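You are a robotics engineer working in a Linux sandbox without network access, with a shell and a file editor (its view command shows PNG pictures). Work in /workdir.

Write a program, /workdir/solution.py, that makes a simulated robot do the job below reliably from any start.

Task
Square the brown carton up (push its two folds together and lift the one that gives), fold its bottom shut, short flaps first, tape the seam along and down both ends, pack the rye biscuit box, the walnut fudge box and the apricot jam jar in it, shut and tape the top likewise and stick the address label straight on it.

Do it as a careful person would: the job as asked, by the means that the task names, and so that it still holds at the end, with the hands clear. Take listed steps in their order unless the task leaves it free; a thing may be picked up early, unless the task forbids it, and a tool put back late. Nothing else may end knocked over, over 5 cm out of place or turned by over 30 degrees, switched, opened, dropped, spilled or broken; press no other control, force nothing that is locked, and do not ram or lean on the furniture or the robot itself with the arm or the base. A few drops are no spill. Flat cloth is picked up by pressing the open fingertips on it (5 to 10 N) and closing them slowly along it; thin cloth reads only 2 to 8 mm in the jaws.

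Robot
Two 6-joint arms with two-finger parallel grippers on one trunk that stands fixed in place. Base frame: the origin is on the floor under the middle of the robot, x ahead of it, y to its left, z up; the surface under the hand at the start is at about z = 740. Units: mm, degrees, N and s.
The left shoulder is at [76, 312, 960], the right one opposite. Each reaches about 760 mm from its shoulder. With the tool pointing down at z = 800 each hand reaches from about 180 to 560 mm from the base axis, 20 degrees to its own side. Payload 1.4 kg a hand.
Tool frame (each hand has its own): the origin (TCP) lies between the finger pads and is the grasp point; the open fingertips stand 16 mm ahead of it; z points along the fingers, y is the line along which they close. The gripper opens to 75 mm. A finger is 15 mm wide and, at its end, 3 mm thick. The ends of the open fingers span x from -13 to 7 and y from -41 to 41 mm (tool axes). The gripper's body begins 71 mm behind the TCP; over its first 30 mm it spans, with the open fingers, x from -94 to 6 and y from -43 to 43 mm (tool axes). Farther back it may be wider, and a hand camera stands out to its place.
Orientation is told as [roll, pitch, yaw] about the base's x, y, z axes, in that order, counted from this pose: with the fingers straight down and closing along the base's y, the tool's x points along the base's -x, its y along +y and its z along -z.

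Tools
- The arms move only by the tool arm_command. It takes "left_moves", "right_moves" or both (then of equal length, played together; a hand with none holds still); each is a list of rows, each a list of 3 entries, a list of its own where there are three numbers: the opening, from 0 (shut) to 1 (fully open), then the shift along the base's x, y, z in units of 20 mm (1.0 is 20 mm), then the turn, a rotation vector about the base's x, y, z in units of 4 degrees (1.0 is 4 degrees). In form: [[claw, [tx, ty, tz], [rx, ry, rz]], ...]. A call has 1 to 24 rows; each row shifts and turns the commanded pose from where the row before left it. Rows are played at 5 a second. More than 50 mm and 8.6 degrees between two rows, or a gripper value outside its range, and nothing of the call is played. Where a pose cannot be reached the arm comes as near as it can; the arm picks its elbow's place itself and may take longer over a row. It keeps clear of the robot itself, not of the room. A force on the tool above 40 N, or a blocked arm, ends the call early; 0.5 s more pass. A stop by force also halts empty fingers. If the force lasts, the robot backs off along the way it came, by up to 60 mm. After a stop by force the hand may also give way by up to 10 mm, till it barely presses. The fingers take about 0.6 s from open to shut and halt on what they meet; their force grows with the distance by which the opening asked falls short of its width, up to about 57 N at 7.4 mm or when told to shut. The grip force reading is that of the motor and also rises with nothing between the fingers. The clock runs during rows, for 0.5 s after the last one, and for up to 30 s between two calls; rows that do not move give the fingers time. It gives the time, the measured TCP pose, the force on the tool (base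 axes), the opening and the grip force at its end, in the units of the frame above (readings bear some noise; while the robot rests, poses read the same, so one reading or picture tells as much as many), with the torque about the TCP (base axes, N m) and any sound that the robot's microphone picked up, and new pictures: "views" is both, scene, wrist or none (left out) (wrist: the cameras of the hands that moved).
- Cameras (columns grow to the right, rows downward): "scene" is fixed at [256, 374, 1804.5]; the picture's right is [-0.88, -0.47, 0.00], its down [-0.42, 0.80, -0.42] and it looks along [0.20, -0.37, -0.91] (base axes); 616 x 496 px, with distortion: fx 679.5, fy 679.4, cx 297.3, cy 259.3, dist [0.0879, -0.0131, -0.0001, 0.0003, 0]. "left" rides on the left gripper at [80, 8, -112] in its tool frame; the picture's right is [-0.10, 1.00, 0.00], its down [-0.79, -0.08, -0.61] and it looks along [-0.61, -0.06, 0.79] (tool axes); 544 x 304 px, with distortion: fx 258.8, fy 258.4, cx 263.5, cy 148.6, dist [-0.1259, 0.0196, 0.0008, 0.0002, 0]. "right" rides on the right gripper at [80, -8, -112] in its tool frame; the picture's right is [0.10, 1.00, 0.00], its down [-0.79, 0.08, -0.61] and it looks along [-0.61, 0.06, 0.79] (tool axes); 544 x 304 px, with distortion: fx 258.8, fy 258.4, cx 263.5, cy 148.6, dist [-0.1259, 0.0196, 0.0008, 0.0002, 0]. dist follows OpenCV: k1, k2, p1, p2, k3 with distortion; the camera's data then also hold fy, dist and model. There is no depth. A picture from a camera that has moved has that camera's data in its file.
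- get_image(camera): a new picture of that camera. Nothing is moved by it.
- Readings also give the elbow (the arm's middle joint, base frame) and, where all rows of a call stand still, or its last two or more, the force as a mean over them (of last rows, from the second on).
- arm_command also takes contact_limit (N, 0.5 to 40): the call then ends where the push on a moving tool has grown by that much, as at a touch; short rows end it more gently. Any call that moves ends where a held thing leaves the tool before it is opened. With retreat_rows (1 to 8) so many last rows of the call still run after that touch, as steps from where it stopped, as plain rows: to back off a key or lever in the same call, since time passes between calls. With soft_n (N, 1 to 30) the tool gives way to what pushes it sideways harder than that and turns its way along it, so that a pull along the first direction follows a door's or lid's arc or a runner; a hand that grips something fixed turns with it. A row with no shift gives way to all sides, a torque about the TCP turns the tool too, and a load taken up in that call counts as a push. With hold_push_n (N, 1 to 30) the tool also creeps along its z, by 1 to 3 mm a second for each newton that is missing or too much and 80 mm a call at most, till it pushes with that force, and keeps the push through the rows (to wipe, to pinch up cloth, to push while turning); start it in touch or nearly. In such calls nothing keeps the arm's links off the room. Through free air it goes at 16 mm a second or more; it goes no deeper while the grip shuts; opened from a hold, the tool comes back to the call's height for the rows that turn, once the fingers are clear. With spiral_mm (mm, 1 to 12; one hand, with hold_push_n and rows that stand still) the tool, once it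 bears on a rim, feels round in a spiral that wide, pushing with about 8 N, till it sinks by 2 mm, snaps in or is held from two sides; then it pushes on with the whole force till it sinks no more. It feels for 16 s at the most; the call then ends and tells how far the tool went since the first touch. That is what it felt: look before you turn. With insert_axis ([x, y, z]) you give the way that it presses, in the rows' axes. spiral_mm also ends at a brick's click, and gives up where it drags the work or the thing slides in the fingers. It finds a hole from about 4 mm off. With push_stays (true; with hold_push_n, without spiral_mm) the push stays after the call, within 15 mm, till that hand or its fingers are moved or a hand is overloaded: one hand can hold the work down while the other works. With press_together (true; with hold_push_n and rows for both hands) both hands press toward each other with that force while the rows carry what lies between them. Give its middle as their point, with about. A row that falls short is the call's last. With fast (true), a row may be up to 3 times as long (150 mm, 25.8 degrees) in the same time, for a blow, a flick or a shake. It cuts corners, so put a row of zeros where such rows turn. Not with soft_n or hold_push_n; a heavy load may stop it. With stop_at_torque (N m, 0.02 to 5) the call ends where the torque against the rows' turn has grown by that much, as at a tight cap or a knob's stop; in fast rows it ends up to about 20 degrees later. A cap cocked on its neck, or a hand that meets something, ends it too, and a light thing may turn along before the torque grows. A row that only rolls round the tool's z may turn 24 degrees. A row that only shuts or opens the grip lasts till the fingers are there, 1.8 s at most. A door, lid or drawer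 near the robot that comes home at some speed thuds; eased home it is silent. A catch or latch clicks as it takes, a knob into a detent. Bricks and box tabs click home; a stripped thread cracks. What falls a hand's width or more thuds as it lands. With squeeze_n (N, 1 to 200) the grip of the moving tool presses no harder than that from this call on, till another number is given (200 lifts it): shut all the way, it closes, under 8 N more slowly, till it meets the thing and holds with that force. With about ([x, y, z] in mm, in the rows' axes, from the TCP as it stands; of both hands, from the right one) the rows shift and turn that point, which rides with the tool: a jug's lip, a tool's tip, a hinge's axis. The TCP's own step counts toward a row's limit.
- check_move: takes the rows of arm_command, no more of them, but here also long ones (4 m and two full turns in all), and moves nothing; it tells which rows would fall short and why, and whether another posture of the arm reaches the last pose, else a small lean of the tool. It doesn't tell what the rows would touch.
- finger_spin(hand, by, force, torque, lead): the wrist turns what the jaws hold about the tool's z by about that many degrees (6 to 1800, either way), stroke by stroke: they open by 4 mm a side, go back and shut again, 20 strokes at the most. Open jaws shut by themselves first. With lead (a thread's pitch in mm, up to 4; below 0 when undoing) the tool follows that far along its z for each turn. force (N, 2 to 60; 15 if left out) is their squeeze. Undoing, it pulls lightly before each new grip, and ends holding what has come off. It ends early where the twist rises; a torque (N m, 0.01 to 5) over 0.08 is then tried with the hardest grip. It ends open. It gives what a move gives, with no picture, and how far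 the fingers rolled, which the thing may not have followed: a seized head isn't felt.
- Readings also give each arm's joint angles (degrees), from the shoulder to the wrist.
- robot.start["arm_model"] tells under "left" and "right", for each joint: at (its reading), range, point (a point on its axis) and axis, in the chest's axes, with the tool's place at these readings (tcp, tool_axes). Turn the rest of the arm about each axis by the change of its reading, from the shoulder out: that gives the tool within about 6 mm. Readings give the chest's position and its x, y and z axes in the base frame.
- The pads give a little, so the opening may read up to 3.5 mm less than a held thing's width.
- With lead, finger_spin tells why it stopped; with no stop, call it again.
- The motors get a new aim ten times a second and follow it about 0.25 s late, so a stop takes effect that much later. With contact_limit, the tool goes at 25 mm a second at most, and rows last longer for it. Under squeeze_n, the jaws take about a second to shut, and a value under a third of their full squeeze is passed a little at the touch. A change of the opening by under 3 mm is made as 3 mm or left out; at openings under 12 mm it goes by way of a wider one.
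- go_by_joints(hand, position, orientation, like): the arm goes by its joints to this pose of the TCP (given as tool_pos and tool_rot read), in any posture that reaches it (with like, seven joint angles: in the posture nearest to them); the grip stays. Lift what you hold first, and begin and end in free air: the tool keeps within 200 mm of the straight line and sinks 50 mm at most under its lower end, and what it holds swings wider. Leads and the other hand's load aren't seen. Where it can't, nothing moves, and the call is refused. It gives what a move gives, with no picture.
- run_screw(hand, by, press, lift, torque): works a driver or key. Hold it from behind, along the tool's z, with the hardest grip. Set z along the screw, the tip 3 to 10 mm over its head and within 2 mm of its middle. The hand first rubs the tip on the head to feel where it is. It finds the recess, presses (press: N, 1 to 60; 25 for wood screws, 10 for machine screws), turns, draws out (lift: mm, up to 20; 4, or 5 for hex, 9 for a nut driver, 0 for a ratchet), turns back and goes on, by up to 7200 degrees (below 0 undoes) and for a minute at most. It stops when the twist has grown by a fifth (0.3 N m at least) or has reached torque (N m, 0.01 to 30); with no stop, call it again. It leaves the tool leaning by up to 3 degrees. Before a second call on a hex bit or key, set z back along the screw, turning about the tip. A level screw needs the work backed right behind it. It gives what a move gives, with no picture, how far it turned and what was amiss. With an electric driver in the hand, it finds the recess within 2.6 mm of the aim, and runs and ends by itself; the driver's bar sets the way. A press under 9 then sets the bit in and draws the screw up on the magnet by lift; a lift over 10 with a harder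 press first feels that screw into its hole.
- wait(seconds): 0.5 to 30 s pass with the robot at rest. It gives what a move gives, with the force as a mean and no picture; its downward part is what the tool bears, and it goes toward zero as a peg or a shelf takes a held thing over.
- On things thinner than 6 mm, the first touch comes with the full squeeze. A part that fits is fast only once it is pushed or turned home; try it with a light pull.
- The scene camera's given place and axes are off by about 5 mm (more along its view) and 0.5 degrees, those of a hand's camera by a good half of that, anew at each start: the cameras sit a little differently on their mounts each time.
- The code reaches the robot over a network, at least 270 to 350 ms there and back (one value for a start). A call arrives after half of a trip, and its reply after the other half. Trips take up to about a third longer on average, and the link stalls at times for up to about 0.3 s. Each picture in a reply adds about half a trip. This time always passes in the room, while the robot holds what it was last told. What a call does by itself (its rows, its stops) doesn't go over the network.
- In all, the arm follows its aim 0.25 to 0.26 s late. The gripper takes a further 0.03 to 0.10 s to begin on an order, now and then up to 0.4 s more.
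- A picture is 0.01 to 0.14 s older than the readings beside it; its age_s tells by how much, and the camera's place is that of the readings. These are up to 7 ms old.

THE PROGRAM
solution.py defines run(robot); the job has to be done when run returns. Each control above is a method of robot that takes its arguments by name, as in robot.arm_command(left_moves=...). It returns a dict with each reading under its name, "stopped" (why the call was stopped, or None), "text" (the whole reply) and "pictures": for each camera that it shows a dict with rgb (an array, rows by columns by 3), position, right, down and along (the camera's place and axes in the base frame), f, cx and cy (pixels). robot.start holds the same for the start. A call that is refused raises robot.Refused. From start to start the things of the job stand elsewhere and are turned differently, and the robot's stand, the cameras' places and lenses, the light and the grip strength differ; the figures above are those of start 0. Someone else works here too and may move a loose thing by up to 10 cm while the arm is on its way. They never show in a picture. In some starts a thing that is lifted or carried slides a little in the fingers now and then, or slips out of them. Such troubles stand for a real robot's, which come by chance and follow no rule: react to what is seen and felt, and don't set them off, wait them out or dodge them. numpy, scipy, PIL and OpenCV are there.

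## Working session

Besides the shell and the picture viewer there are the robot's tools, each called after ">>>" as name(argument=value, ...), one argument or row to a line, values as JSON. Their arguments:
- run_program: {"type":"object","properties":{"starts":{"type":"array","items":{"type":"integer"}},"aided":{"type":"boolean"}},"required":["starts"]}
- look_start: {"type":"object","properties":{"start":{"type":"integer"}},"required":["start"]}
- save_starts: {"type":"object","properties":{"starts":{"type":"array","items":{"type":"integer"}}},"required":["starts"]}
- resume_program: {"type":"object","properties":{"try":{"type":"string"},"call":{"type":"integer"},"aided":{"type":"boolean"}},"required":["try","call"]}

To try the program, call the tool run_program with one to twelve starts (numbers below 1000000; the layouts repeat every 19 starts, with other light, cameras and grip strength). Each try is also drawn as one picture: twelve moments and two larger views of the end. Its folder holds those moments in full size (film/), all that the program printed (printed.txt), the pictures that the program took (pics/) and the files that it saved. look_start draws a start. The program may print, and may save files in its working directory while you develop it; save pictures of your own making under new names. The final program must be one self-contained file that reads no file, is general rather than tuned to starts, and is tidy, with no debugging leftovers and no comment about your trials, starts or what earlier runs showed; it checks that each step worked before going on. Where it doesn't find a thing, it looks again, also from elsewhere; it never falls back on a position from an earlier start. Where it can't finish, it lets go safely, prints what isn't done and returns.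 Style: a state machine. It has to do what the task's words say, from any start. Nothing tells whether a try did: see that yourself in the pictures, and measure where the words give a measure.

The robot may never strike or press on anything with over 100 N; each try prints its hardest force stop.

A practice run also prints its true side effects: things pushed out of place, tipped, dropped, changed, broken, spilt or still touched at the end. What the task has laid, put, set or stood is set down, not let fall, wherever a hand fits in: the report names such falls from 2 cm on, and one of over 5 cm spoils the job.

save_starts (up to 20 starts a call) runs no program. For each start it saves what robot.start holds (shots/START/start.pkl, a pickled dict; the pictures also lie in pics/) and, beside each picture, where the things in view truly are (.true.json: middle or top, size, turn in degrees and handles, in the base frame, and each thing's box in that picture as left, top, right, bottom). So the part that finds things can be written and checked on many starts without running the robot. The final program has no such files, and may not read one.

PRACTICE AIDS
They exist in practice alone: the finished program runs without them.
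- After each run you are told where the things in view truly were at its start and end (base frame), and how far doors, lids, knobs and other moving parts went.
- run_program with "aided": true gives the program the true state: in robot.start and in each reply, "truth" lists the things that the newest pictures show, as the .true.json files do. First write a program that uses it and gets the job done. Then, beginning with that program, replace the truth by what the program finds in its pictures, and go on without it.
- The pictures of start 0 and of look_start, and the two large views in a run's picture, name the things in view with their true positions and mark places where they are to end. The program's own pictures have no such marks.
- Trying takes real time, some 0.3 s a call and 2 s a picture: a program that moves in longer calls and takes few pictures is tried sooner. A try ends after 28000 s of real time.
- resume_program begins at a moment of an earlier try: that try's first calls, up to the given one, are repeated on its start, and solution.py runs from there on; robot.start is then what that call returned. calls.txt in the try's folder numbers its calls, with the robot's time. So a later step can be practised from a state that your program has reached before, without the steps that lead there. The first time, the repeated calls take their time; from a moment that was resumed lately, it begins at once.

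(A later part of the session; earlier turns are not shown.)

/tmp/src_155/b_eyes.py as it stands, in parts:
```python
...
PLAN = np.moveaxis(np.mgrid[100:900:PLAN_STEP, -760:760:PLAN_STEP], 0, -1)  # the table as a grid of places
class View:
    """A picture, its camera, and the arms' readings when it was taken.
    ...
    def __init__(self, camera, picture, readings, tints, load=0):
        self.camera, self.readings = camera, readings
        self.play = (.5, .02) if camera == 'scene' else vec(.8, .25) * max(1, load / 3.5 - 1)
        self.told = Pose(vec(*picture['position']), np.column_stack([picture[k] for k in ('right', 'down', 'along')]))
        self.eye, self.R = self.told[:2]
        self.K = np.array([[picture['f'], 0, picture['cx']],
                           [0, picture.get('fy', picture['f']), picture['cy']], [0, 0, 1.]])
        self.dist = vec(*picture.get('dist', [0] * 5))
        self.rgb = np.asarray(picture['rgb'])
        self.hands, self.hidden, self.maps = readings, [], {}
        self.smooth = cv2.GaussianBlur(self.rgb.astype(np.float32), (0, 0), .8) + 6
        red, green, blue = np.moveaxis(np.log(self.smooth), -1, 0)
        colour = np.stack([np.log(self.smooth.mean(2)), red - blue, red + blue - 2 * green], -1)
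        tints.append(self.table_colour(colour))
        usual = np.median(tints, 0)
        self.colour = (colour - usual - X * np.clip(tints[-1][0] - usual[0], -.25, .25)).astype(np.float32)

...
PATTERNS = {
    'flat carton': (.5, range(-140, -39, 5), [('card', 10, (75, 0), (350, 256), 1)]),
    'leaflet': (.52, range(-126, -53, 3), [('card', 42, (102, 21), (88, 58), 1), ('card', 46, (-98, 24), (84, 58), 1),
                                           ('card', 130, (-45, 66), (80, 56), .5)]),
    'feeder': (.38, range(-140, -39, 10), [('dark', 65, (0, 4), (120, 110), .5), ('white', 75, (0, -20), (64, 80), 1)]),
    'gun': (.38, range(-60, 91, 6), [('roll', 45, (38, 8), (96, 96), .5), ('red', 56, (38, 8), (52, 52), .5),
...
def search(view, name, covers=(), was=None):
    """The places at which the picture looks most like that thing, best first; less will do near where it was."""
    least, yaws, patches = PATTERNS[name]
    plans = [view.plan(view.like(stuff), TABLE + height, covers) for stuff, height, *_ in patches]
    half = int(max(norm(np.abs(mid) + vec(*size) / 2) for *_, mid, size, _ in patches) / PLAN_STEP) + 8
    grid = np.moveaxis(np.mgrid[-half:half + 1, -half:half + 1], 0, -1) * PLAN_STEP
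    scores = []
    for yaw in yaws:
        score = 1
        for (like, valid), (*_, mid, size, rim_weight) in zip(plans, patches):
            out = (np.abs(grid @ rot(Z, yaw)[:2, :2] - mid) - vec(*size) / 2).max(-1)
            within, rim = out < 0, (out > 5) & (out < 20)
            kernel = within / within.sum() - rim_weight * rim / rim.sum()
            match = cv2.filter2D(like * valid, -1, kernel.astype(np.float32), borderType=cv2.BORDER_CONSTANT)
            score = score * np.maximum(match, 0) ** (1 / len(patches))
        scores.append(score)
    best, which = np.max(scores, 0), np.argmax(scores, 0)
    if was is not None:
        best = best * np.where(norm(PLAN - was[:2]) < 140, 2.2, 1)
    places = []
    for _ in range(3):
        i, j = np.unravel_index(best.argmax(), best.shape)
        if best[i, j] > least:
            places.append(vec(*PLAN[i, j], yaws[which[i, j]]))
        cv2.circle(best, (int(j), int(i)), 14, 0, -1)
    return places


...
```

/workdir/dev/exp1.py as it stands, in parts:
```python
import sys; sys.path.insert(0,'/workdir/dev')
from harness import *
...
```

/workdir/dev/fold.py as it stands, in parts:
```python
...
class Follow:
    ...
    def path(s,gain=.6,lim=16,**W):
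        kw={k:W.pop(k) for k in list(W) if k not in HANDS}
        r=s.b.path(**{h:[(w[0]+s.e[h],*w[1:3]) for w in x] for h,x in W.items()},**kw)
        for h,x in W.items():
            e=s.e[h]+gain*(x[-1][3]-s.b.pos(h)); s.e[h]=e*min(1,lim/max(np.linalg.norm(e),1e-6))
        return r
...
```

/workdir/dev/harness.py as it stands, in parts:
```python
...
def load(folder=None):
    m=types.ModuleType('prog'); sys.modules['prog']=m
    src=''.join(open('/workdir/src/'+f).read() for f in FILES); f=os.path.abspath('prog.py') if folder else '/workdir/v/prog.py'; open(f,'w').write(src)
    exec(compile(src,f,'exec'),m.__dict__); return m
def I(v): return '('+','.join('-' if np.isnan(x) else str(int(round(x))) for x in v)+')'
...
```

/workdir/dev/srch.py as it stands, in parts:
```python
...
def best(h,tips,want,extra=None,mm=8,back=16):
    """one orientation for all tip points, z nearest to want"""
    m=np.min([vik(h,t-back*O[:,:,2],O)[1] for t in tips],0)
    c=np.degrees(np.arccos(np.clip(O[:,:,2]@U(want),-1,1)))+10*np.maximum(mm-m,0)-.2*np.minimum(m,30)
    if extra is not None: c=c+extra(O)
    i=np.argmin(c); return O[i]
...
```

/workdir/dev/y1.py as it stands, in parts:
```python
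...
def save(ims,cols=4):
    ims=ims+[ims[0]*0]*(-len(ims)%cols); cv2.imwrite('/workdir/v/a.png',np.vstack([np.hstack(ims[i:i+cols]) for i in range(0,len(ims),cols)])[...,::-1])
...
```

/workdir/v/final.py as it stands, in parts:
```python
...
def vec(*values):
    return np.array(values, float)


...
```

>>> run_program(
  starts=[190,185,194,195,196,197,198,199,200,201,202,203],
)

```text
start 190: the program ran to its end; ended at 1535 s after 629 calls; force stops 0; side effects: none; picture: runs/158_start190/film.png
truly, at the start (base frame, mm): brown carton middle [464.0, -26.0, 742.0], turned -94.0 degrees; rye biscuit box middle [474.0, 175.0, 760.0], turned -97.0 degrees; brown carton inside top [417.0, -23.0, 818.0], turned -94.0 degrees; walnut fudge box middle [352.0, 171.0, 758.0], turned -72.0 degrees; apricot jam jar middle [603.0, 167.0, 765.0], turned -63.0 degrees; address label middle [590.0, -358.0, 815.0], turned -83.0 degrees; brown carton back bottom flap middle [364.0, -169.0, 751.0], turned to 0.0 degrees (shut 90.0, open 0.0); brown carton left bottom flap middle [379.0, 5.0, 748.0], turned to 0.0 degrees (shut 90.0, open 0.0); brown carton front bottom flap middle [373.0, -20.0, 742.0], turned to 0.0 degrees (shut 90.0, open 0.0); brown carton back wall middle [455.0, -175.0, 751.0], turned to 178.0 degrees (shut 90.0, open 0.0); brown carton left wall middle [466.0, 0.0, 748.0], turned to 2.0 degrees (shut 90.0, open 0.0); brown carton back top flap middle [546.0, -181.0, 751.0], turned to 0.0 degrees (shut 90.0, open 0.0); brown carton left top flap middle [553.0, -6.0, 748.0], turned to 0.0 degrees (shut 90.0, open 0.0); brown carton front top flap middle [555.0, -31.0, 742.0], turned to 0.0 degrees (shut 90.0, open 0.0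); label feeder middle [621.0, -355.0, 777.0], turned -83.0 degrees
truly, at the end (base frame, mm): brown carton middle [411.0, -23.0, 795.0], turned 142.0 degrees; address label middle [434.0, 4.0, 850.0], turned -128.0 degrees; red tape gun middle [463.0, -526.0, 769.0], turned 9.0 degrees; label feeder middle [621.0, -355.0, 777.0], turned -83.0 degrees
truly, parts that move: brown carton back bottom flap turns from 90 (shut) to 0 (open) degrees: 0 at the start, -25.5 to 90.9 on the way, 90 at the end; brown carton left bottom flap turns from 90 (shut) to 0 (open) degrees: 0 at the start, 0 to 126.5 on the way, 89.7 at the end; brown carton front bottom flap turns from 90 (shut) to 0 (open) degrees: 0 at the start, -23.3 to 90.4 on the way, 90 at the end; brown carton back wall turns from 90 (shut) to 0 (open) degrees: 178 at the start, 45 to 178 on the way, 91 at the end; brown carton left wall turns from 90 (shut) to 0 (open) degrees: 2 at the start, 2 to 135 on the way, 89 at the end; brown carton back top flap turns from 90 (shut) to 0 (open) degrees: 0 at the start, -16 to 90.9 on the way, 90.1 at the end; brown carton left top flap turns from 90 (shut) to 0 (open) degrees: 0 at the start, -2 to 102.7 on the way, 89.8 at the end; brown carton front top flap turns from 90 (shut) to 0 (open) degrees: 0 at the start, -12.2 to 90.4 on the way, 90.1 at the end
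pick_goods: the fingers came down on the walnut fudge box
pack: the apricot jam jar does not go in
The parcel is packed, taped and labelled.

start 185: the program ran to its end; ended at 463 s after 154 calls; force stops 0; side effects: none; picture: runs/158_start185/film.png
truly, at the start (base frame, mm): brown carton middle [344.0, 83.0, 742.0], turned -83.0 degrees; rye biscuit box middle [333.0, 250.0, 760.0], turned -179.0 degrees; brown carton inside top [297.0, 78.0, 818.0], turned -83.0 degrees; walnut fudge box middle [223.0, 294.0, 758.0], turned -80.0 degrees; apricot jam jar middle [456.0, 313.0, 765.0], turned -113.0 degrees; address label middle [401.0, -246.0, 815.0], turned -87.0 degrees; brown carton back bottom flap middle [271.0, -76.0, 751.0], turned to 0.0 degrees (shut 90.0, open 0.0); brown carton back wall middle [362.0, -65.0, 751.0], turned to 178.0 degrees (shut 90.0, open 0.0); brown carton front bottom flap middle [253.0, 73.0, 742.0], turned to 0.0 degrees (shut 90.0, open 0.0); brown carton left bottom flap middle [254.0, 98.0, 748.0], turned to 0.0 degrees (shut 90.0, open 0.0); brown carton left wall middle [341.0, 108.0, 748.0], turned to 2.0 degrees (shut 90.0, open 0.0); brown carton back top flap middle [453.0, -54.0, 751.0], turned to 0.0 degrees (shut 90.0, open 0.0); brown carton front top flap middle [435.0, 94.0, 742.0], turned to 0.0 degrees (shut 90.0, open 0.0); brown carton left top flap middle [428.0, 119.0, 748.0], turned to 0.0 degrees (shut 90.0, open 0.0); label feeder middle [431.0, -244.0, 777.0], turned -87.0 degrees; parcel leaflet middle [669.0, -6.0, 873.0], turned -94.0 degrees
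truly, at the end (base frame, mm): brown carton middle [344.0, 83.0, 742.0], turned -83.0 degrees; rye biscuit box middle [333.0, 250.0, 760.0], turned -179.0 degrees; brown carton inside top [297.0, 78.0, 818.0], turned -83.0 degrees; walnut fudge box middle [223.0, 294.0, 758.0], turned -80.0 degrees; apricot jam jar middle [456.0, 313.0, 765.0], turned -113.0 degrees; address label middle [401.0, -246.0, 815.0], turned -87.0 degrees; red tape gun middle [363.0, -420.0, 769.0], turned -7.0 degrees; label feeder middle [431.0, -244.0, 777.0], turned -87.0 degrees
truly, parts that move: brown carton back bottom flap turns from 90 (shut) to 0 (open) degrees: 0 at the start, 0 to 0 on the way, 0 at the end; brown carton back wall turns from 90 (shut) to 0 (open) degrees: 178 at the start, 178 to 178 on the way, 178 at the end; brown carton front bottom flap turns from 90 (shut) to 0 (open) degrees: 0 at the start, 0 to 0 on the way, 0 at the end; brown carton left bottom flap turns from 90 (shut) to 0 (open) degrees: 0 at the start, 0 to 0 on the way, 0 at the end; brown carton left wall turns from 90 (shut) to 0 (open) degrees: 2 at the start, 2 to 2 on the way, 2 at the end; brown carton back top flap turns from 90 (shut) to 0 (open) degrees: 0 at the start, 0 to 0 on the way, 0 at the end; brown carton front top flap turns from 90 (shut) to 0 (open) degrees: 0 at the start, 0 to 0 on the way, 0 at the end; brown carton left top flap turns from 90 (shut) to 0 (open) degrees: 0 at the start, 0 to 0 on the way, 0 at the end
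make_room: the walnut fudge box is not in the fingers
make_room: the walnut fudge box is not in the fingers
make_room: the walnut fudge box is not in the fingers
make_room: the walnut fudge box is not in the fingers
make_room: the walnut fudge box is not in the fingers
Not done: square the carton up; fold and tape the bottom; pack the rye biscuit box; pack the walnut fudge box; pack the apricot jam jar; fold and tape the top; put the tape gun back; stick the label on

start 194: the program ran to its end; ended at 1400 s after 575 calls; force stops 0; side effects: none; picture: runs/158_start194/film.png
truly, at the start (base frame, mm): brown carton middle [410.0, 197.0, 742.0], turned -85.0 degrees; rye biscuit box middle [388.0, 397.0, 760.0], turned 87.0 degrees; brown carton inside top [363.0, 193.0, 818.0], turned -85.0 degrees; walnut fudge box middle [269.0, 373.0, 758.0], turned 120.0 degrees; apricot jam jar middle [472.0, 416.0, 765.0], turned -69.0 degrees; address label middle [440.0, -148.0, 815.0], turned -90.0 degrees; brown carton back bottom flap middle [332.0, 40.0, 751.0], turned to 0.0 degrees (shut 90.0, open 0.0); brown carton back wall middle [423.0, 48.0, 751.0], turned to 178.0 degrees (shut 90.0, open 0.0); brown carton front bottom flap middle [319.0, 189.0, 742.0], turned to 0.0 degrees (shut 90.0, open 0.0); brown carton left bottom flap middle [321.0, 215.0, 748.0], turned to 0.0 degrees (shut 90.0, open 0.0); brown carton left wall middle [408.0, 222.0, 748.0], turned to 2.0 degrees (shut 90.0, open 0.0); label feeder middle [471.0, -148.0, 777.0], turned -90.0 degrees; brown carton back top flap middle [514.0, 56.0, 751.0], turned to 0.0 degrees (shut 90.0, open 0.0); brown carton left top flap middle [495.0, 230.0, 748.0], turned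 to 0.0 degrees (shut 90.0, open 0.0); brown carton front top flap middle [501.0, 205.0, 742.0], turned to 0.0 degrees (shut 90.0, open 0.0); red tape gun middle [397.0, -347.0, 769.0], turned 11.0 degrees
truly, at the end (base frame, mm): brown carton middle [377.0, -19.0, 795.0], turned 148.0 degrees; address label middle [401.0, 12.0, 850.0], turned -122.0 degrees; red tape gun middle [398.0, -350.0, 769.0], turned 13.0 degrees; label feeder middle [471.0, -149.0, 777.0], turned -90.0 degrees
truly, parts that move: brown carton back bottom flap turns from 90 (shut) to 0 (open) degrees: 0 at the start, -23.9 to 90.9 on the way, 90 at the end; brown carton back wall turns from 90 (shut) to 0 (open) degrees: 178 at the start, 45 to 178 on the way, 90.1 at the end; brown carton front bottom flap turns from 90 (shut) to 0 (open) degrees: 0 at the start, -23.7 to 90.4 on the way, 90 at the end; brown carton left bottom flap turns from 90 (shut) to 0 (open) degrees: 0 at the start, 0 to 110.7 on the way, 89.7 at the end; brown carton left wall turns from 90 (shut) to 0 (open) degrees: 2 at the start, 2 to 135 on the way, 89.9 at the end; brown carton back top flap turns from 90 (shut) to 0 (open) degrees: 0 at the start, -10.2 to 90.9 on the way, 90 at the end; brown carton left top flap turns from 90 (shut) to 0 (open) degrees: 0 at the start, -2 to 100.3 on the way, 89.8 at the end; brown carton front top flap turns from 90 (shut) to 0 (open) degrees: 0 at the start, -10.9 to 90.4 on the way, 90.1 at the end
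The parcel is packed, taped and labelled.

start 195: the program ran to its end; ended at 1373 s after 553 calls; force stops 0; side effects: none; picture: runs/158_start195/film.png
truly, at the start (base frame, mm): brown carton middle [350.0, 81.0, 742.0], turned -110.0 degrees; rye biscuit box middle [416.0, 293.0, 760.0], turned -73.0 degrees; brown carton inside top [306.0, 97.0, 818.0], turned -110.0 degrees; walnut fudge box middle [315.0, 315.0, 758.0], turned -76.0 degrees; apricot jam jar middle [513.0, 317.0, 765.0], turned -59.0 degrees; address label middle [439.0, -262.0, 815.0], turned -82.0 degrees; brown carton back wall middle [298.0, -60.0, 751.0], turned to 178.0 degrees (shut 90.0, open 0.0); brown carton back bottom flap middle [212.0, -28.0, 751.0], turned to 0.0 degrees (shut 90.0, open 0.0); brown carton back top flap middle [384.0, -91.0, 751.0], turned to 0.0 degrees (shut 90.0, open 0.0); brown carton front bottom flap middle [265.0, 113.0, 742.0], turned to 0.0 degrees (shut 90.0, open 0.0); brown carton left wall middle [359.0, 105.0, 748.0], turned to 2.0 degrees (shut 90.0, open 0.0); brown carton left bottom flap middle [277.0, 135.0, 748.0], turned to 0.0 degrees (shut 90.0, open 0.0); brown carton front top flap middle [436.0, 49.0, 742.0], turned to 0.0 degrees (shut 90.0, open 0.0); brown carton left top flap middle [441.0, 74.0, 748.0], turned to 0.0 degrees (shut 90.0, open 0.0); label feeder middle [469.0, -257.0, 777.0], turned -82.0 degrees; parcel leaflet middle [660.0, 48.0, 873.0], turned -91.0 degrees
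truly, at the end (base frame, mm): brown carton middle [372.0, -70.0, 795.0], turned 133.0 degrees; address label middle [400.0, -46.0, 850.0], turned -137.0 degrees; red tape gun middle [426.0, -458.0, 769.0], turned 0.0 degrees; label feeder middle [469.0, -257.0, 777.0], turned -82.0 degrees
truly, parts that move: brown carton back wall turns from 90 (shut) to 0 (open) degrees: 178 at the start, 45 to 178 on the way, 90.5 at the end; brown carton back bottom flap turns from 90 (shut) to 0 (open) degrees: 0 at the start, -29.1 to 91 on the way, 90 at the end; brown carton back top flap turns from 90 (shut) to 0 (open) degrees: 0 at the start, -10.7 to 90.9 on the way, 90 at the end; brown carton front bottom flap turns from 90 (shut) to 0 (open) degrees: 0 at the start, -8.2 to 90.4 on the way, 90 at the end; brown carton left wall turns from 90 (shut) to 0 (open) degrees: 2 at the start, 2 to 135 on the way, 89.5 at the end; brown carton left bottom flap turns from 90 (shut) to 0 (open) degrees: 0 at the start, 0 to 125.2 on the way, 89.7 at the end; brown carton front top flap turns from 90 (shut) to 0 (open) degrees: 0 at the start, -9.1 to 90.4 on the way, 90.1 at the end; brown carton left top flap turns from 90 (shut) to 0 (open) degrees: 0 at the start, -2.5 to 100.7 on the way, 89.8 at the end
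make_room: the walnut fudge box is not where it was
The parcel is packed, taped and labelled.

start 196: the program ran to its end; ended at 900 s after 309 calls; force stops 0; side effects: none; picture: runs/158_start196/film.png
truly, at the start (base frame, mm): brown carton middle [398.0, 174.0, 742.0], turned -99.0 degrees; rye biscuit box middle [452.0, 360.0, 760.0], turned 74.0 degrees; brown carton inside top [352.0, 181.0, 818.0], turned -99.0 degrees; walnut fudge box middle [319.0, 391.0, 758.0], turned 123.0 degrees; apricot jam jar middle [542.0, 354.0, 765.0], turned -88.0 degrees; address label middle [516.0, -134.0, 815.0], turned -96.0 degrees; brown carton back bottom flap middle [284.0, 40.0, 751.0], turned to 0.0 degrees (shut 90.0, open 0.0); brown carton right bottom flap middle [284.0, 15.0, 744.0], turned to -0.0 degrees (shut 90.0, open 0.0); brown carton back wall middle [374.0, 26.0, 751.0], turned to 178.0 degrees (shut 90.0, open 0.0); brown carton front bottom flap middle [308.0, 188.0, 742.0], turned to 0.0 degrees (shut 90.0, open 0.0); brown carton left bottom flap middle [316.0, 212.0, 748.0], turned to 0.0 degrees (shut 90.0, open 0.0); brown carton back top flap middle [464.0, 11.0, 751.0], turned to 0.0 degrees (shut 90.0, open 0.0); brown carton left wall middle [402.0, 198.0, 748.0], turned to 2.0 degrees (shut 90.0, open 0.0); brown carton front top flap middle [488.0, 159.0, 742.0], turned to 0.0 degrees (shut 90.0, open 0.0); brown carton left top flap middle [489.0, 184.0, 748.0], turned to 0.0 degrees (shut 90.0, open 0.0); label feeder middle [547.0, -137.0, 777.0], turned -96.0 degrees
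truly, at the end (base frame, mm): brown carton middle [398.0, 174.0, 742.0], turned -99.0 degrees; rye biscuit box middle [452.0, 360.0, 760.0], turned 74.0 degrees; brown carton inside top [352.0, 181.0, 818.0], turned -99.0 degrees; walnut fudge box middle [319.0, 391.0, 758.0], turned 123.0 degrees; apricot jam jar middle [542.0, 354.0, 765.0], turned -88.0 degrees; address label middle [516.0, -134.0, 815.0], turned -96.0 degrees; red tape gun middle [428.0, -324.0, 769.0], turned 13.0 degrees
truly, parts that move: brown carton back bottom flap turns from 90 (shut) to 0 (open) degrees: 0 at the start, 0 to 0 on the way, 0 at the end; brown carton right bottom flap turns from 90 (shut) to 0 (open) degrees: -0 at the start, -0 to -0 on the way, -0 at the end; brown carton back wall turns from 90 (shut) to 0 (open) degrees: 178 at the start, 178 to 178 on the way, 178 at the end; brown carton front bottom flap turns from 90 (shut) to 0 (open) degrees: 0 at the start, 0 to 0 on the way, 0 at the end; brown carton left bottom flap turns from 90 (shut) to 0 (open) degrees: 0 at the start, 0 to 0 on the way, 0 at the end; brown carton back top flap turns from 90 (shut) to 0 (open) degrees: 0 at the start, 0 to 0 on the way, 0 at the end; brown carton left wall turns from 90 (shut) to 0 (open) degrees: 2 at the start, 2 to 2 on the way, 2 at the end; brown carton front top flap turns from 90 (shut) to 0 (open) degrees: 0 at the start, 0 to 0 on the way, 0 at the end
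survey: not found: leaflet
survey: not found: leaflet
survey: not found: leaflet
survey: not found: leaflet
survey: not found: leaflet
Not done: square the carton up; fold and tape the bottom; pack the rye biscuit box; pack the walnut fudge box; pack the apricot jam jar; fold and tape the top; put the tape gun back; stick the label on

start 197: the program ran to its end; ended at 1281 s after 539 calls; force stops 0; side effects: none; picture: runs/158_start197/film.png
truly, at the start (base frame, mm): brown carton middle [359.0, 25.0, 742.0], turned -90.0 degrees; rye biscuit box middle [400.0, 240.0, 760.0], turned -90.0 degrees; brown carton inside top [312.0, 25.0, 818.0], turned -90.0 degrees; walnut fudge box middle [305.0, 212.0, 758.0], turned -80.0 degrees; apricot jam jar middle [495.0, 230.0, 765.0], turned -90.0 degrees; address label middle [485.0, -320.0, 815.0], turned -90.0 degrees; brown carton back wall middle [359.0, -125.0, 751.0], turned to 178.0 degrees (shut 90.0, open 0.0); brown carton back bottom flap middle [268.0, -125.0, 751.0], turned to 0.0 degrees (shut 90.0, open 0.0); brown carton back top flap middle [451.0, -125.0, 751.0], turned to 0.0 degrees (shut 90.0, open 0.0); brown carton front bottom flap middle [268.0, 25.0, 742.0], turned to 0.0 degrees (shut 90.0, open 0.0); brown carton left wall middle [359.0, 50.0, 748.0], turned to 2.0 degrees (shut 90.0, open 0.0); brown carton left bottom flap middle [272.0, 50.0, 748.0], turned to 0.0 degrees (shut 90.0, open 0.0); brown carton left top flap middle [447.0, 50.0, 748.0], turned to 0.0 degrees (shut 90.0, open 0.0); brown carton front top flap middle [451.0, 25.0, 742.0], turned to 0.0 degrees (shut 90.0, open 0.0); label feeder middle [515.0, -320.0, 777.0], turned -90.0 degrees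; parcel leaflet middle [705.0, -70.0, 873.0], turned -90.0 degrees
truly, at the end (base frame, mm): brown carton middle [400.0, -48.0, 795.0], turned 142.0 degrees; address label middle [425.0, -22.0, 850.0], turned -128.0 degrees; red tape gun middle [383.0, -455.0, 769.0], turned 2.0 degrees; label feeder middle [515.0, -320.0, 777.0], turned -90.0 degrees
truly, parts that move: brown carton back wall turns from 90 (shut) to 0 (open) degrees: 178 at the start, 45 to 178 on the way, 90.8 at the end; brown carton back bottom flap turns from 90 (shut) to 0 (open) degrees: 0 at the start, -35.9 to 90.9 on the way, 90 at the end; brown carton back top flap turns from 90 (shut) to 0 (open) degrees: 0 at the start, -10.5 to 90.9 on the way, 90.1 at the end; brown carton front bottom flap turns from 90 (shut) to 0 (open) degrees: 0 at the start, -9.8 to 90.4 on the way, 90 at the end; brown carton left wall turns from 90 (shut) to 0 (open) degrees: 2 at the start, 2 to 135 on the way, 89.2 at the end; brown carton left bottom flap turns from 90 (shut) to 0 (open) degrees: 0 at the start, 0 to 122.5 on the way, 89.7 at the end; brown carton left top flap turns from 90 (shut) to 0 (open) degrees: 0 at the start, -1.8 to 99.8 on the way, 89.8 at the end; brown carton front top flap turns from 90 (shut) to 0 (open) degrees: 0 at the start, -11.3 to 90.4 on the way, 90.1 at the end
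pick_goods: the apricot jam jar is not in the fingers
The parcel is packed, taped and labelled.

start 198: the program ran to its end; ended at 1417 s after 578 calls; force stops 0; side effects: none; picture: runs/158_start198/film.png
truly, at the start (base frame, mm): brown carton middle [323.0, 127.0, 742.0], turned -85.0 degrees; rye biscuit box middle [366.0, 346.0, 760.0], turned 100.0 degrees; brown carton inside top [276.0, 123.0, 818.0], turned -85.0 degrees; walnut fudge box middle [228.0, 386.0, 758.0], turned -2.0 degrees; apricot jam jar middle [466.0, 367.0, 765.0], turned -105.0 degrees; address label middle [429.0, -219.0, 815.0], turned -90.0 degrees; brown carton back bottom flap middle [244.0, -30.0, 751.0], turned to 0.0 degrees (shut 90.0, open 0.0); brown carton back wall middle [335.0, -23.0, 751.0], turned to 178.0 degrees (shut 90.0, open 0.0); brown carton front bottom flap middle [232.0, 119.0, 742.0], turned to 0.0 degrees (shut 90.0, open 0.0); brown carton left bottom flap middle [234.0, 145.0, 748.0], turned to 0.0 degrees (shut 90.0, open 0.0); brown carton left wall middle [321.0, 152.0, 748.0], turned to 2.0 degrees (shut 90.0, open 0.0); brown carton back top flap middle [426.0, -15.0, 751.0], turned to 0.0 degrees (shut 90.0, open 0.0); brown carton front top flap middle [414.0, 134.0, 742.0], turned to 0.0 degrees (shut 90.0, open 0.0); brown carton left top flap middle [408.0, 159.0, 748.0], turned to 0.0 degrees (shut 90.0, open 0.0); label feeder middle [459.0, -219.0, 777.0], turned -90.0 degrees; parcel leaflet middle [639.0, 38.0, 873.0], turned -90.0 degrees
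truly, at the end (base frame, mm): brown carton middle [374.0, -53.0, 795.0], turned 146.0 degrees; address label middle [400.0, -26.0, 850.0], turned -124.0 degrees; red tape gun middle [414.0, -383.0, 769.0], turned 0.0 degrees; label feeder middle [459.0, -219.0, 777.0], turned -90.0 degrees
truly, parts that move: brown carton back bottom flap turns from 90 (shut) to 0 (open) degrees: 0 at the start, -43.1 to 90.9 on the way, 90 at the end; brown carton back wall turns from 90 (shut) to 0 (open) degrees: 178 at the start, 45 to 178 on the way, 91.4 at the end; brown carton front bottom flap turns from 90 (shut) to 0 (open) degrees: 0 at the start, -20.8 to 90.4 on the way, 90 at the end; brown carton left bottom flap turns from 90 (shut) to 0 (open) degrees: 0 at the start, 0 to 111.5 on the way, 89.7 at the end; brown carton left wall turns from 90 (shut) to 0 (open) degrees: 2 at the start, 2 to 135 on the way, 88.6 at the end; brown carton back top flap turns from 90 (shut) to 0 (open) degrees: 0 at the start, -10 to 90.7 on the way, 90 at the end; brown carton front top flap turns from 90 (shut) to 0 (open) degrees: 0 at the start, -9.5 to 90.4 on the way, 90.1 at the end; brown carton left top flap turns from 90 (shut) to 0 (open) degrees: 0 at the start, -2.8 to 98.9 on the way, 89.8 at the end
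make_room: the rye biscuit box is not in the fingers
The parcel is packed, taped and labelled.

start 199: the program ran to its end; ended at 1468 s after 589 calls; force stops 0; side effects: none; picture: runs/158_start199/film.png
truly, at the start (base frame, mm): brown carton middle [470.0, 184.0, 742.0], turned -83.0 degrees; rye biscuit box middle [464.0, 438.0, 760.0], turned -89.0 degrees; brown carton inside top [423.0, 178.0, 818.0], turned -83.0 degrees; walnut fudge box middle [321.0, 403.0, 758.0], turned 153.0 degrees; apricot jam jar middle [556.0, 411.0, 765.0], turned -73.0 degrees; address label middle [525.0, -125.0, 815.0], turned -99.0 degrees; brown carton back bottom flap middle [399.0, 24.0, 751.0], turned to 0.0 degrees (shut 90.0, open 0.0); brown carton left bottom flap middle [380.0, 198.0, 748.0], turned to 0.0 degrees (shut 90.0, open 0.0); brown carton front bottom flap middle [379.0, 172.0, 742.0], turned to 0.0 degrees (shut 90.0, open 0.0); brown carton left wall middle [467.0, 209.0, 748.0], turned to 2.0 degrees (shut 90.0, open 0.0); brown carton back wall middle [489.0, 36.0, 751.0], turned to 178.0 degrees (shut 90.0, open 0.0); brown carton left top flap middle [554.0, 220.0, 748.0], turned to 0.0 degrees (shut 90.0, open 0.0); label feeder middle [556.0, -129.0, 777.0], turned -99.0 degrees; brown carton front top flap middle [561.0, 196.0, 742.0], turned to 0.0 degrees (shut 90.0, open 0.0); brown carton back top flap middle [580.0, 47.0, 751.0], turned to 0.0 degrees (shut 90.0, open 0.0); red tape gun middle [462.0, -321.0, 769.0], turned 9.0 degrees
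truly, at the end (base frame, mm): brown carton middle [390.0, -25.0, 795.0], turned 149.0 degrees; address label middle [412.0, 4.0, 850.0], turned -120.0 degrees; red tape gun middle [461.0, -320.0, 769.0], turned 10.0 degrees
truly, parts that move: brown carton back bottom flap turns from 90 (shut) to 0 (open) degrees: 0 at the start, -36.1 to 90.7 on the way, 90 at the end; brown carton left bottom flap turns from 90 (shut) to 0 (open) degrees: 0 at the start, 0 to 104.6 on the way, 89.7 at the end; brown carton front bottom flap turns from 90 (shut) to 0 (open) degrees: 0 at the start, -34.3 to 90.4 on the way, 90 at the end; brown carton left wall turns from 90 (shut) to 0 (open) degrees: 2 at the start, 2 to 135 on the way, 91.4 at the end; brown carton back wall turns from 90 (shut) to 0 (open) degrees: 178 at the start, 45 to 178 on the way, 88.6 at the end; brown carton left top flap turns from 90 (shut) to 0 (open) degrees: 0 at the start, -2.7 to 101.7 on the way, 89.8 at the end; brown carton front top flap turns from 90 (shut) to 0 (open) degrees: 0 at the start, -10.1 to 90.4 on the way, 90.1 at the end; brown carton back top flap turns from 90 (shut) to 0 (open) degrees: 0 at the start, -9.2 to 90.7 on the way, 90.1 at the end
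fold_short: the near flap does not fold
The parcel is packed, taped and labelled.

start 200: the program ran to its end; ended at 1237 s after 500 calls; force stops 0; side effects: none; picture: runs/158_start200/film.png
truly, at the start (base frame, mm): brown carton middle [456.0, 53.0, 742.0], turned -81.0 degrees; rye biscuit box middle [533.0, 266.0, 760.0], turned 78.0 degrees; brown carton inside top [410.0, 46.0, 818.0], turned -81.0 degrees; walnut fudge box middle [399.0, 279.0, 758.0], turned 48.0 degrees; apricot jam jar middle [632.0, 267.0, 765.0], turned -95.0 degrees; address label middle [586.0, -248.0, 815.0], turned -77.0 degrees; brown carton left bottom flap middle [366.0, 64.0, 748.0], turned to 0.0 degrees (shut 90.0, open 0.0); brown carton left wall middle [452.0, 78.0, 748.0], turned to 2.0 degrees (shut 90.0, open 0.0); brown carton front bottom flap middle [366.0, 39.0, 742.0], turned to 0.0 degrees (shut 90.0, open 0.0); brown carton back bottom flap middle [389.0, -109.0, 751.0], turned to 0.0 degrees (shut 90.0, open 0.0); brown carton left top flap middle [539.0, 92.0, 748.0], turned to 0.0 degrees (shut 90.0, open 0.0); brown carton front top flap middle [546.0, 67.0, 742.0], turned to 0.0 degrees (shut 90.0, open 0.0); brown carton back wall middle [479.0, -95.0, 751.0], turned to 178.0 degrees (shut 90.0, open 0.0); brown carton back top flap middle [570.0, -81.0, 751.0], turned to 0.0 degrees (shut 90.0, open 0.0)
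truly, at the end (base frame, mm): brown carton middle [382.0, -44.0, 795.0], turned 148.0 degrees; address label middle [407.0, -20.0, 850.0], turned -122.0 degrees; red tape gun middle [457.0, -448.0, 769.0], turned 5.0 degrees
truly, parts that move: brown carton left bottom flap turns from 90 (shut) to 0 (open) degrees: 0 at the start, 0 to 109.9 on the way, 89.7 at the end; brown carton left wall turns from 90 (shut) to 0 (open) degrees: 2 at the start, 2 to 135 on the way, 90 at the end; brown carton front bottom flap turns from 90 (shut) to 0 (open) degrees: 0 at the start, -23.8 to 90.4 on the way, 90 at the end; brown carton back bottom flap turns from 90 (shut) to 0 (open) degrees: 0 at the start, -35.7 to 91 on the way, 90 at the end; brown carton left top flap turns from 90 (shut) to 0 (open) degrees: 0 at the start, -1.7 to 102.9 on the way, 89.8 at the end; brown carton front top flap turns from 90 (shut) to 0 (open) degrees: 0 at the start, -11.1 to 90.4 on the way, 90.1 at the end; brown carton back wall turns from 90 (shut) to 0 (open) degrees: 178 at the start, 45 to 178 on the way, 90 at the end; brown carton back top flap turns from 90 (shut) to 0 (open) degrees: 0 at the start, -10.6 to 91 on the way, 90 at the end
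The parcel is packed, taped and labelled.

start 201: the program ran to its end; ended at 1374 s after 549 calls; force stops 0; side effects: none; picture: runs/158_start201/film.png
truly, at the start (base frame, mm): rye biscuit box middle [400.0, 340.0, 760.0], turned -90.0 degrees; brown carton inside top [355.0, 147.0, 818.0], turned -108.0 degrees; walnut fudge box middle [268.0, 397.0, 758.0], turned -117.0 degrees; apricot jam jar middle [495.0, 330.0, 765.0], turned -90.0 degrees; address label middle [485.0, -220.0, 815.0], turned -90.0 degrees; brown carton back bottom flap middle [267.0, 17.0, 751.0], turned to 0.0 degrees (shut 90.0, open 0.0); brown carton back wall middle [354.0, -10.0, 751.0], turned to 178.0 degrees (shut 90.0, open 0.0); brown carton back top flap middle [441.0, -38.0, 751.0], turned to 0.0 degrees (shut 90.0, open 0.0); brown carton left bottom flap middle [324.0, 183.0, 748.0], turned to 0.0 degrees (shut 90.0, open 0.0); brown carton front bottom flap middle [313.0, 160.0, 742.0], turned to 0.0 degrees (shut 90.0, open 0.0); brown carton left wall middle [407.0, 156.0, 748.0], turned to 2.0 degrees (shut 90.0, open 0.0); brown carton front top flap middle [487.0, 105.0, 742.0], turned to 0.0 degrees (shut 90.0, open 0.0); brown carton left top flap middle [491.0, 130.0, 748.0], turned to 0.0 degrees (shut 90.0, open 0.0); label feeder middle [515.0, -220.0, 777.0], turned -90.0 degrees; red tape gun middle [386.0, -355.0, 769.0], turned 0.0 degrees; parcel leaflet middle [705.0, 30.0, 873.0], turned -90.0 degrees
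truly, at the end (base frame, mm): brown carton middle [402.0, -38.0, 795.0], turned 151.0 degrees; address label middle [426.0, -9.0, 850.0], turned -120.0 degrees; red tape gun middle [392.0, -355.0, 769.0], turned 1.0 degrees; label feeder middle [515.0, -220.0, 777.0], turned -90.0 degrees
truly, parts that move: brown carton back bottom flap turns from 90 (shut) to 0 (open) degrees: 0 at the start, -43.5 to 90.8 on the way, 90 at the end; brown carton back wall turns from 90 (shut) to 0 (open) degrees: 178 at the start, 45 to 178 on the way, 90 at the end; brown carton back top flap turns from 90 (shut) to 0 (open) degrees: 0 at the start, -11.1 to 90.8 on the way, 90.1 at the end; brown carton left bottom flap turns from 90 (shut) to 0 (open) degrees: 0 at the start, 0 to 114.4 on the way, 89.7 at the end; brown carton front bottom flap turns from 90 (shut) to 0 (open) degrees: 0 at the start, -23.5 to 90.4 on the way, 90 at the end; brown carton left wall turns from 90 (shut) to 0 (open) degrees: 2 at the start, 2 to 135 on the way, 90 at the end; brown carton front top flap turns from 90 (shut) to 0 (open) degrees: 0 at the start, -11.1 to 90.4 on the way, 90.1 at the end; brown carton left top flap turns from 90 (shut) to 0 (open) degrees: 0 at the start, -3 to 99.6 on the way, 89.8 at the end
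pick_goods: stopped in row 4 (left hand): the held thing left the tool; the commanded pose is now the measured one
The parcel is packed, taped and labelled.

start 202: the program ran to its end; ended at 1253 s after 508 calls; force stops 0; side effects: none; picture: runs/158_start202/film.png
truly, at the start (base frame, mm): brown carton middle [476.0, 146.0, 742.0], turned -64.0 degrees; rye biscuit box middle [523.0, 358.0, 760.0], turned -103.0 degrees; brown carton inside top [433.0, 125.0, 818.0], turned -64.0 degrees; walnut fudge box middle [378.0, 365.0, 758.0], turned -123.0 degrees; apricot jam jar middle [616.0, 320.0, 765.0], turned -95.0 degrees; address label middle [549.0, -178.0, 815.0], turned -116.0 degrees; brown carton back bottom flap middle [460.0, -29.0, 751.0], turned to 0.0 degrees (shut 90.0, open 0.0); brown carton left bottom flap middle [386.0, 130.0, 748.0], turned to 0.0 degrees (shut 90.0, open 0.0); brown carton front bottom flap middle [394.0, 106.0, 742.0], turned to 0.0 degrees (shut 90.0, open 0.0); brown carton left wall middle [464.0, 169.0, 748.0], turned to 2.0 degrees (shut 90.0, open 0.0); brown carton right bottom flap middle [474.0, -50.0, 744.0], turned to -0.0 degrees (shut 90.0, open 0.0); brown carton left top flap middle [543.0, 207.0, 748.0], turned to 0.0 degrees (shut 90.0, open 0.0); brown carton back wall middle [542.0, 11.0, 751.0], turned to 178.0 degrees (shut 90.0, open 0.0); brown carton front top flap middle [558.0, 186.0, 742.0], turned to 0.0 degrees (shut 90.0, open 0.0); label feeder middle [577.0, -191.0, 777.0], turned -116.0 degrees; brown carton back top flap middle [624.0, 52.0, 751.0], turned to 0.0 degrees (shut 90.0, open 0.0)
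truly, at the end (base frame, mm): brown carton middle [420.0, -28.0, 795.0], turned 142.0 degrees; address label middle [443.0, 4.0, 850.0], turned -126.0 degrees; red tape gun middle [480.0, -386.0, 769.0], turned 2.0 degrees
truly, parts that move: brown carton back bottom flap turns from 90 (shut) to 0 (open) degrees: 0 at the start, -30.6 to 90.6 on the way, 90 at the end; brown carton left bottom flap turns from 90 (shut) to 0 (open) degrees: 0 at the start, 0 to 129 on the way, 89.7 at the end; brown carton front bottom flap turns from 90 (shut) to 0 (open) degrees: 0 at the start, -8.7 to 90.4 on the way, 90 at the end; brown carton left wall turns from 90 (shut) to 0 (open) degrees: 2 at the start, 2 to 135 on the way, 87.8 at the end; brown carton right bottom flap turns from 90 (shut) to 0 (open) degrees: -0 at the start, -0 to 103.5 on the way, 89.7 at the end; brown carton left top flap turns from 90 (shut) to 0 (open) degrees: 0 at the start, -2.4 to 100.1 on the way, 89.8 at the end; brown carton back wall turns from 90 (shut) to 0 (open) degrees: 178 at the start, 45 to 178 on the way, 92.2 at the end; brown carton front top flap turns from 90 (shut) to 0 (open) degrees: 0 at the start, -10.6 to 90.4 on the way, 90.1 at the end
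The parcel is packed, taped and labelled.

start 203: the program ran to its end; ended at 1269 s after 504 calls; force stops 0; side effects: none; picture: runs/158_start203/film.png
truly, at the start (base frame, mm): brown carton middle [388.0, 47.0, 742.0], turned -117.0 degrees; rye biscuit box middle [400.0, 317.0, 760.0], turned -94.0 degrees; brown carton inside top [346.0, 68.0, 818.0], turned -117.0 degrees; walnut fudge box middle [278.0, 333.0, 758.0], turned 22.0 degrees; apricot jam jar middle [496.0, 276.0, 765.0], turned -70.0 degrees; address label middle [491.0, -251.0, 815.0], turned -92.0 degrees; brown carton back bottom flap middle [239.0, -46.0, 751.0], turned to 0.0 degrees (shut 90.0, open 0.0); brown carton back wall middle [320.0, -87.0, 751.0], turned to 178.0 degrees (shut 90.0, open 0.0); brown carton front bottom flap middle [306.0, 88.0, 742.0], turned to 0.0 degrees (shut 90.0, open 0.0); brown carton back top flap middle [402.0, -128.0, 751.0], turned to 0.0 degrees (shut 90.0, open 0.0); brown carton left bottom flap middle [321.0, 109.0, 748.0], turned to 0.0 degrees (shut 90.0, open 0.0); brown carton left wall middle [399.0, 70.0, 748.0], turned to 2.0 degrees (shut 90.0, open 0.0); brown carton front top flap middle [469.0, 6.0, 742.0], turned to 0.0 degrees (shut 90.0, open 0.0); brown carton left top flap middle [477.0, 31.0, 748.0], turned to 0.0 degrees (shut 90.0, open 0.0); label feeder middle [521.0, -252.0, 777.0], turned -92.0 degrees; parcel leaflet middle [684.0, 48.0, 873.0], turned -90.0 degrees
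truly, at the end (base frame, mm): brown carton middle [398.0, -43.0, 795.0], turned 144.0 degrees; address label middle [423.0, -15.0, 850.0], turned -126.0 degrees; red tape gun middle [375.0, -441.0, 769.0], turned -8.0 degrees; label feeder middle [521.0, -252.0, 777.0], turned -92.0 degrees
truly, parts that move: brown carton back bottom flap turns from 90 (shut) to 0 (open) degrees: 0 at the start, -26.4 to 91.1 on the way, 90.1 at the end; brown carton back wall turns from 90 (shut) to 0 (open) degrees: 178 at the start, 45 to 178 on the way, 90.5 at the end; brown carton front bottom flap turns from 90 (shut) to 0 (open) degrees: 0 at the start, -22.4 to 90.4 on the way, 90 at the end; brown carton back top flap turns from 90 (shut) to 0 (open) degrees: 0 at the start, -10.6 to 91.1 on the way, 90 at the end; brown carton left bottom flap turns from 90 (shut) to 0 (open) degrees: 0 at the start, 0 to 112.1 on the way, 89.7 at the end; brown carton left wall turns from 90 (shut) to 0 (open) degrees: 2 at the start, 2 to 135 on the way, 89.5 at the end; brown carton front top flap turns from 90 (shut) to 0 (open) degrees: 0 at the start, -10.8 to 90.4 on the way, 90.1 at the end; brown carton left top flap turns from 90 (shut) to 0 (open) degrees: 0 at the start, -2.1 to 106.9 on the way, 89.8 at the end
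The parcel is packed, taped and labelled.
```

```bash
cd /workdir; python3 - <<'E'
from PIL import Image, ImageDraw
S=[190,194,195,197,198,199,200,201,202,203]
m=Image.new('RGB',(500*4,400*3))
for i,s in enumerate(S):
    a=Image.open(f'runs/158_start{s}/film.png').crop((70,600,570,1000)); ImageDraw.Draw(a).text((4,4),str(s),fill='red'); m.paste(a,(i%4*500,i//4*400))
m.save('/tmp/ends.png')
E
cat > /tmp/t196.py <<'E'
import sys,pickle,types,numpy as np,json,glob
sys.path.insert(0,'/workdir/dev')
from harness import *
from PIL import Image
P=load()
P.PATTERNS['leaflet']=(.25,)+P.PATTERNS['leaflet'][1:]
import inspect
src=inspect.getsource(P.search).replace("places.append(vec(*PLAN[i, j], yaws[which[i, j]]))","places.append(vec(*PLAN[i, j], yaws[which[i, j]],100*best[i,j]))")
exec(src,P.__dict__)
tints={}
for f in sorted(glob.glob('/workdir/runs/158_start196/pics/*.png'))[:28]:
    d=json.load(open(f[:-4]+'.json')); cam=f[:-4].split('_')[-1]; d['rgb']=np.array(Image.open(f).convert('RGB'))
    v=P.View(cam,d,{},tints.setdefault(cam,[]))
    print(f[-14:],I(d['position']),[I(x) for x in P.search(v,'leaflet')])
E
timeout 60 python3 /tmp/t196.py; sed -n 1,20p src/b_eyes.py
```

```text
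s/000_left.png (211,366,1069) ['(276,152,-93,49)', '(312,52,-63,33)', '(428,288,-120,28)']
/000_right.png (190,33,1069) ['(252,100,-99,45)', '(388,52,-126,31)', '(248,44,-96,27)']
/000_scene.png (12,1250,1200) ['(640,88,-90,49)', '(252,248,-96,41)', '(812,-16,-72,38)']
/004_scene.png (12,1250,1200) ['(640,88,-90,49)', '(396,-80,-96,42)', '(252,248,-96,41)']
s/008_left.png (434,371,1066) []
s/012_left.png (285,410,1041) ['(304,268,-99,29)']
s/016_left.png (479,228,1021) ['(384,144,-54,48)', '(440,148,-60,28)']
s/019_left.png (331,238,1040) ['(372,152,-57,54)', '(456,240,-99,30)']
s/023_left.png (391,310,1036) ['(468,304,-126,26)']
s/027_left.png (450,318,1015) []
/033_right.png (458,-224,1062) ['(396,-160,-72,41)']
/037_right.png (322,-251,1039) []
/041_right.png (428,-191,1040) ['(336,4,-126,33)']
/044_right.png (393,-43,1037) ['(296,-644,-78,35)', '(260,-504,-54,35)', '(128,-500,-102,32)']
/048_right.png (411,-250,1034) ['(388,-164,-63,31)']
/052_right.png (488,-200,1012) []
/057_right.png (400,-451,1059) []
/060_right.png (329,-78,1080) ['(600,152,-84,64)', '(760,256,-108,51)']
/062_right.png (300,-340,1050) ['(348,-188,-72,36)']
/065_right.png (433,-302,1049) []
/069_right.png (371,-476,1049) []
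s/072_left.png (398,449,1061) []
s/075_left.png (328,78,1081) []
s/077_left.png (299,338,1051) ['(332,144,-63,35)', '(284,180,-93,34)', '(388,120,-60,32)']
s/080_left.png (433,302,1050) ['(756,248,-69,32)', '(768,116,-93,31)', '(488,280,-105,26)']
s/083_left.png (370,476,1049) []
/086_scene.png (12,1250,1200) ['(640,88,-90,49)', '(396,-80,-96,42)', '(252,248,-96,41)']
s/089_left.png (443,379,1066) []
# ---------------------------------------------------------------- the cameras

# How much a pixel looks like each stuff, from its lightness, red over blue and purple over green,
# all as logarithms and counted from the table's.
STUFFS = {
    'card': lambda l, r, p: (ramp(r, .14, .28) * ramp(r, 1.25, 1) * ramp(p, -.42, -.26) * ramp(p, .45, .25)
                             * ramp(l, -2.4, -1.9)),
    'blue': lambda l, r, p: ramp(r, -.13, -.3) * ramp(l, -1.9, -1.5),
    'yellow': lambda l, r, p: ramp(r, .3, .55) * ramp(p, -.2, -.36),
    'gold': lambda l, r, p: ramp(r, .12, .3) * ramp(p, .1, -.05),
    'roll': lambda l, r, p: ramp(r, .45, .7) * ramp(p, .55, .3),
    'red': lambda l, r, p: ramp(r, .25, .45) * ramp(p, .25, .45),
    'dark': lambda l, r, p: ramp(l, -.35, -.6) * ramp(r, .12, 0),
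    'white': lambda l, r, p: ramp(l, -.35, 0) * ramp(r, .22, .1),
}
EDGES = [(k, np.roll([0, i, j], k)) for k in range(3) for i in (1, -1) for j in (1, -1)]
FINGERTIPS = np.array([[7, 38.8, 16], [7, -38.8, 16]])
PLAN_STEP = 4
PLAN = np.moveaxis(np.mgrid[100:900:PLAN_STEP, -760:760:PLAN_STEP], 0, -1)  # the table as a grid of places
```

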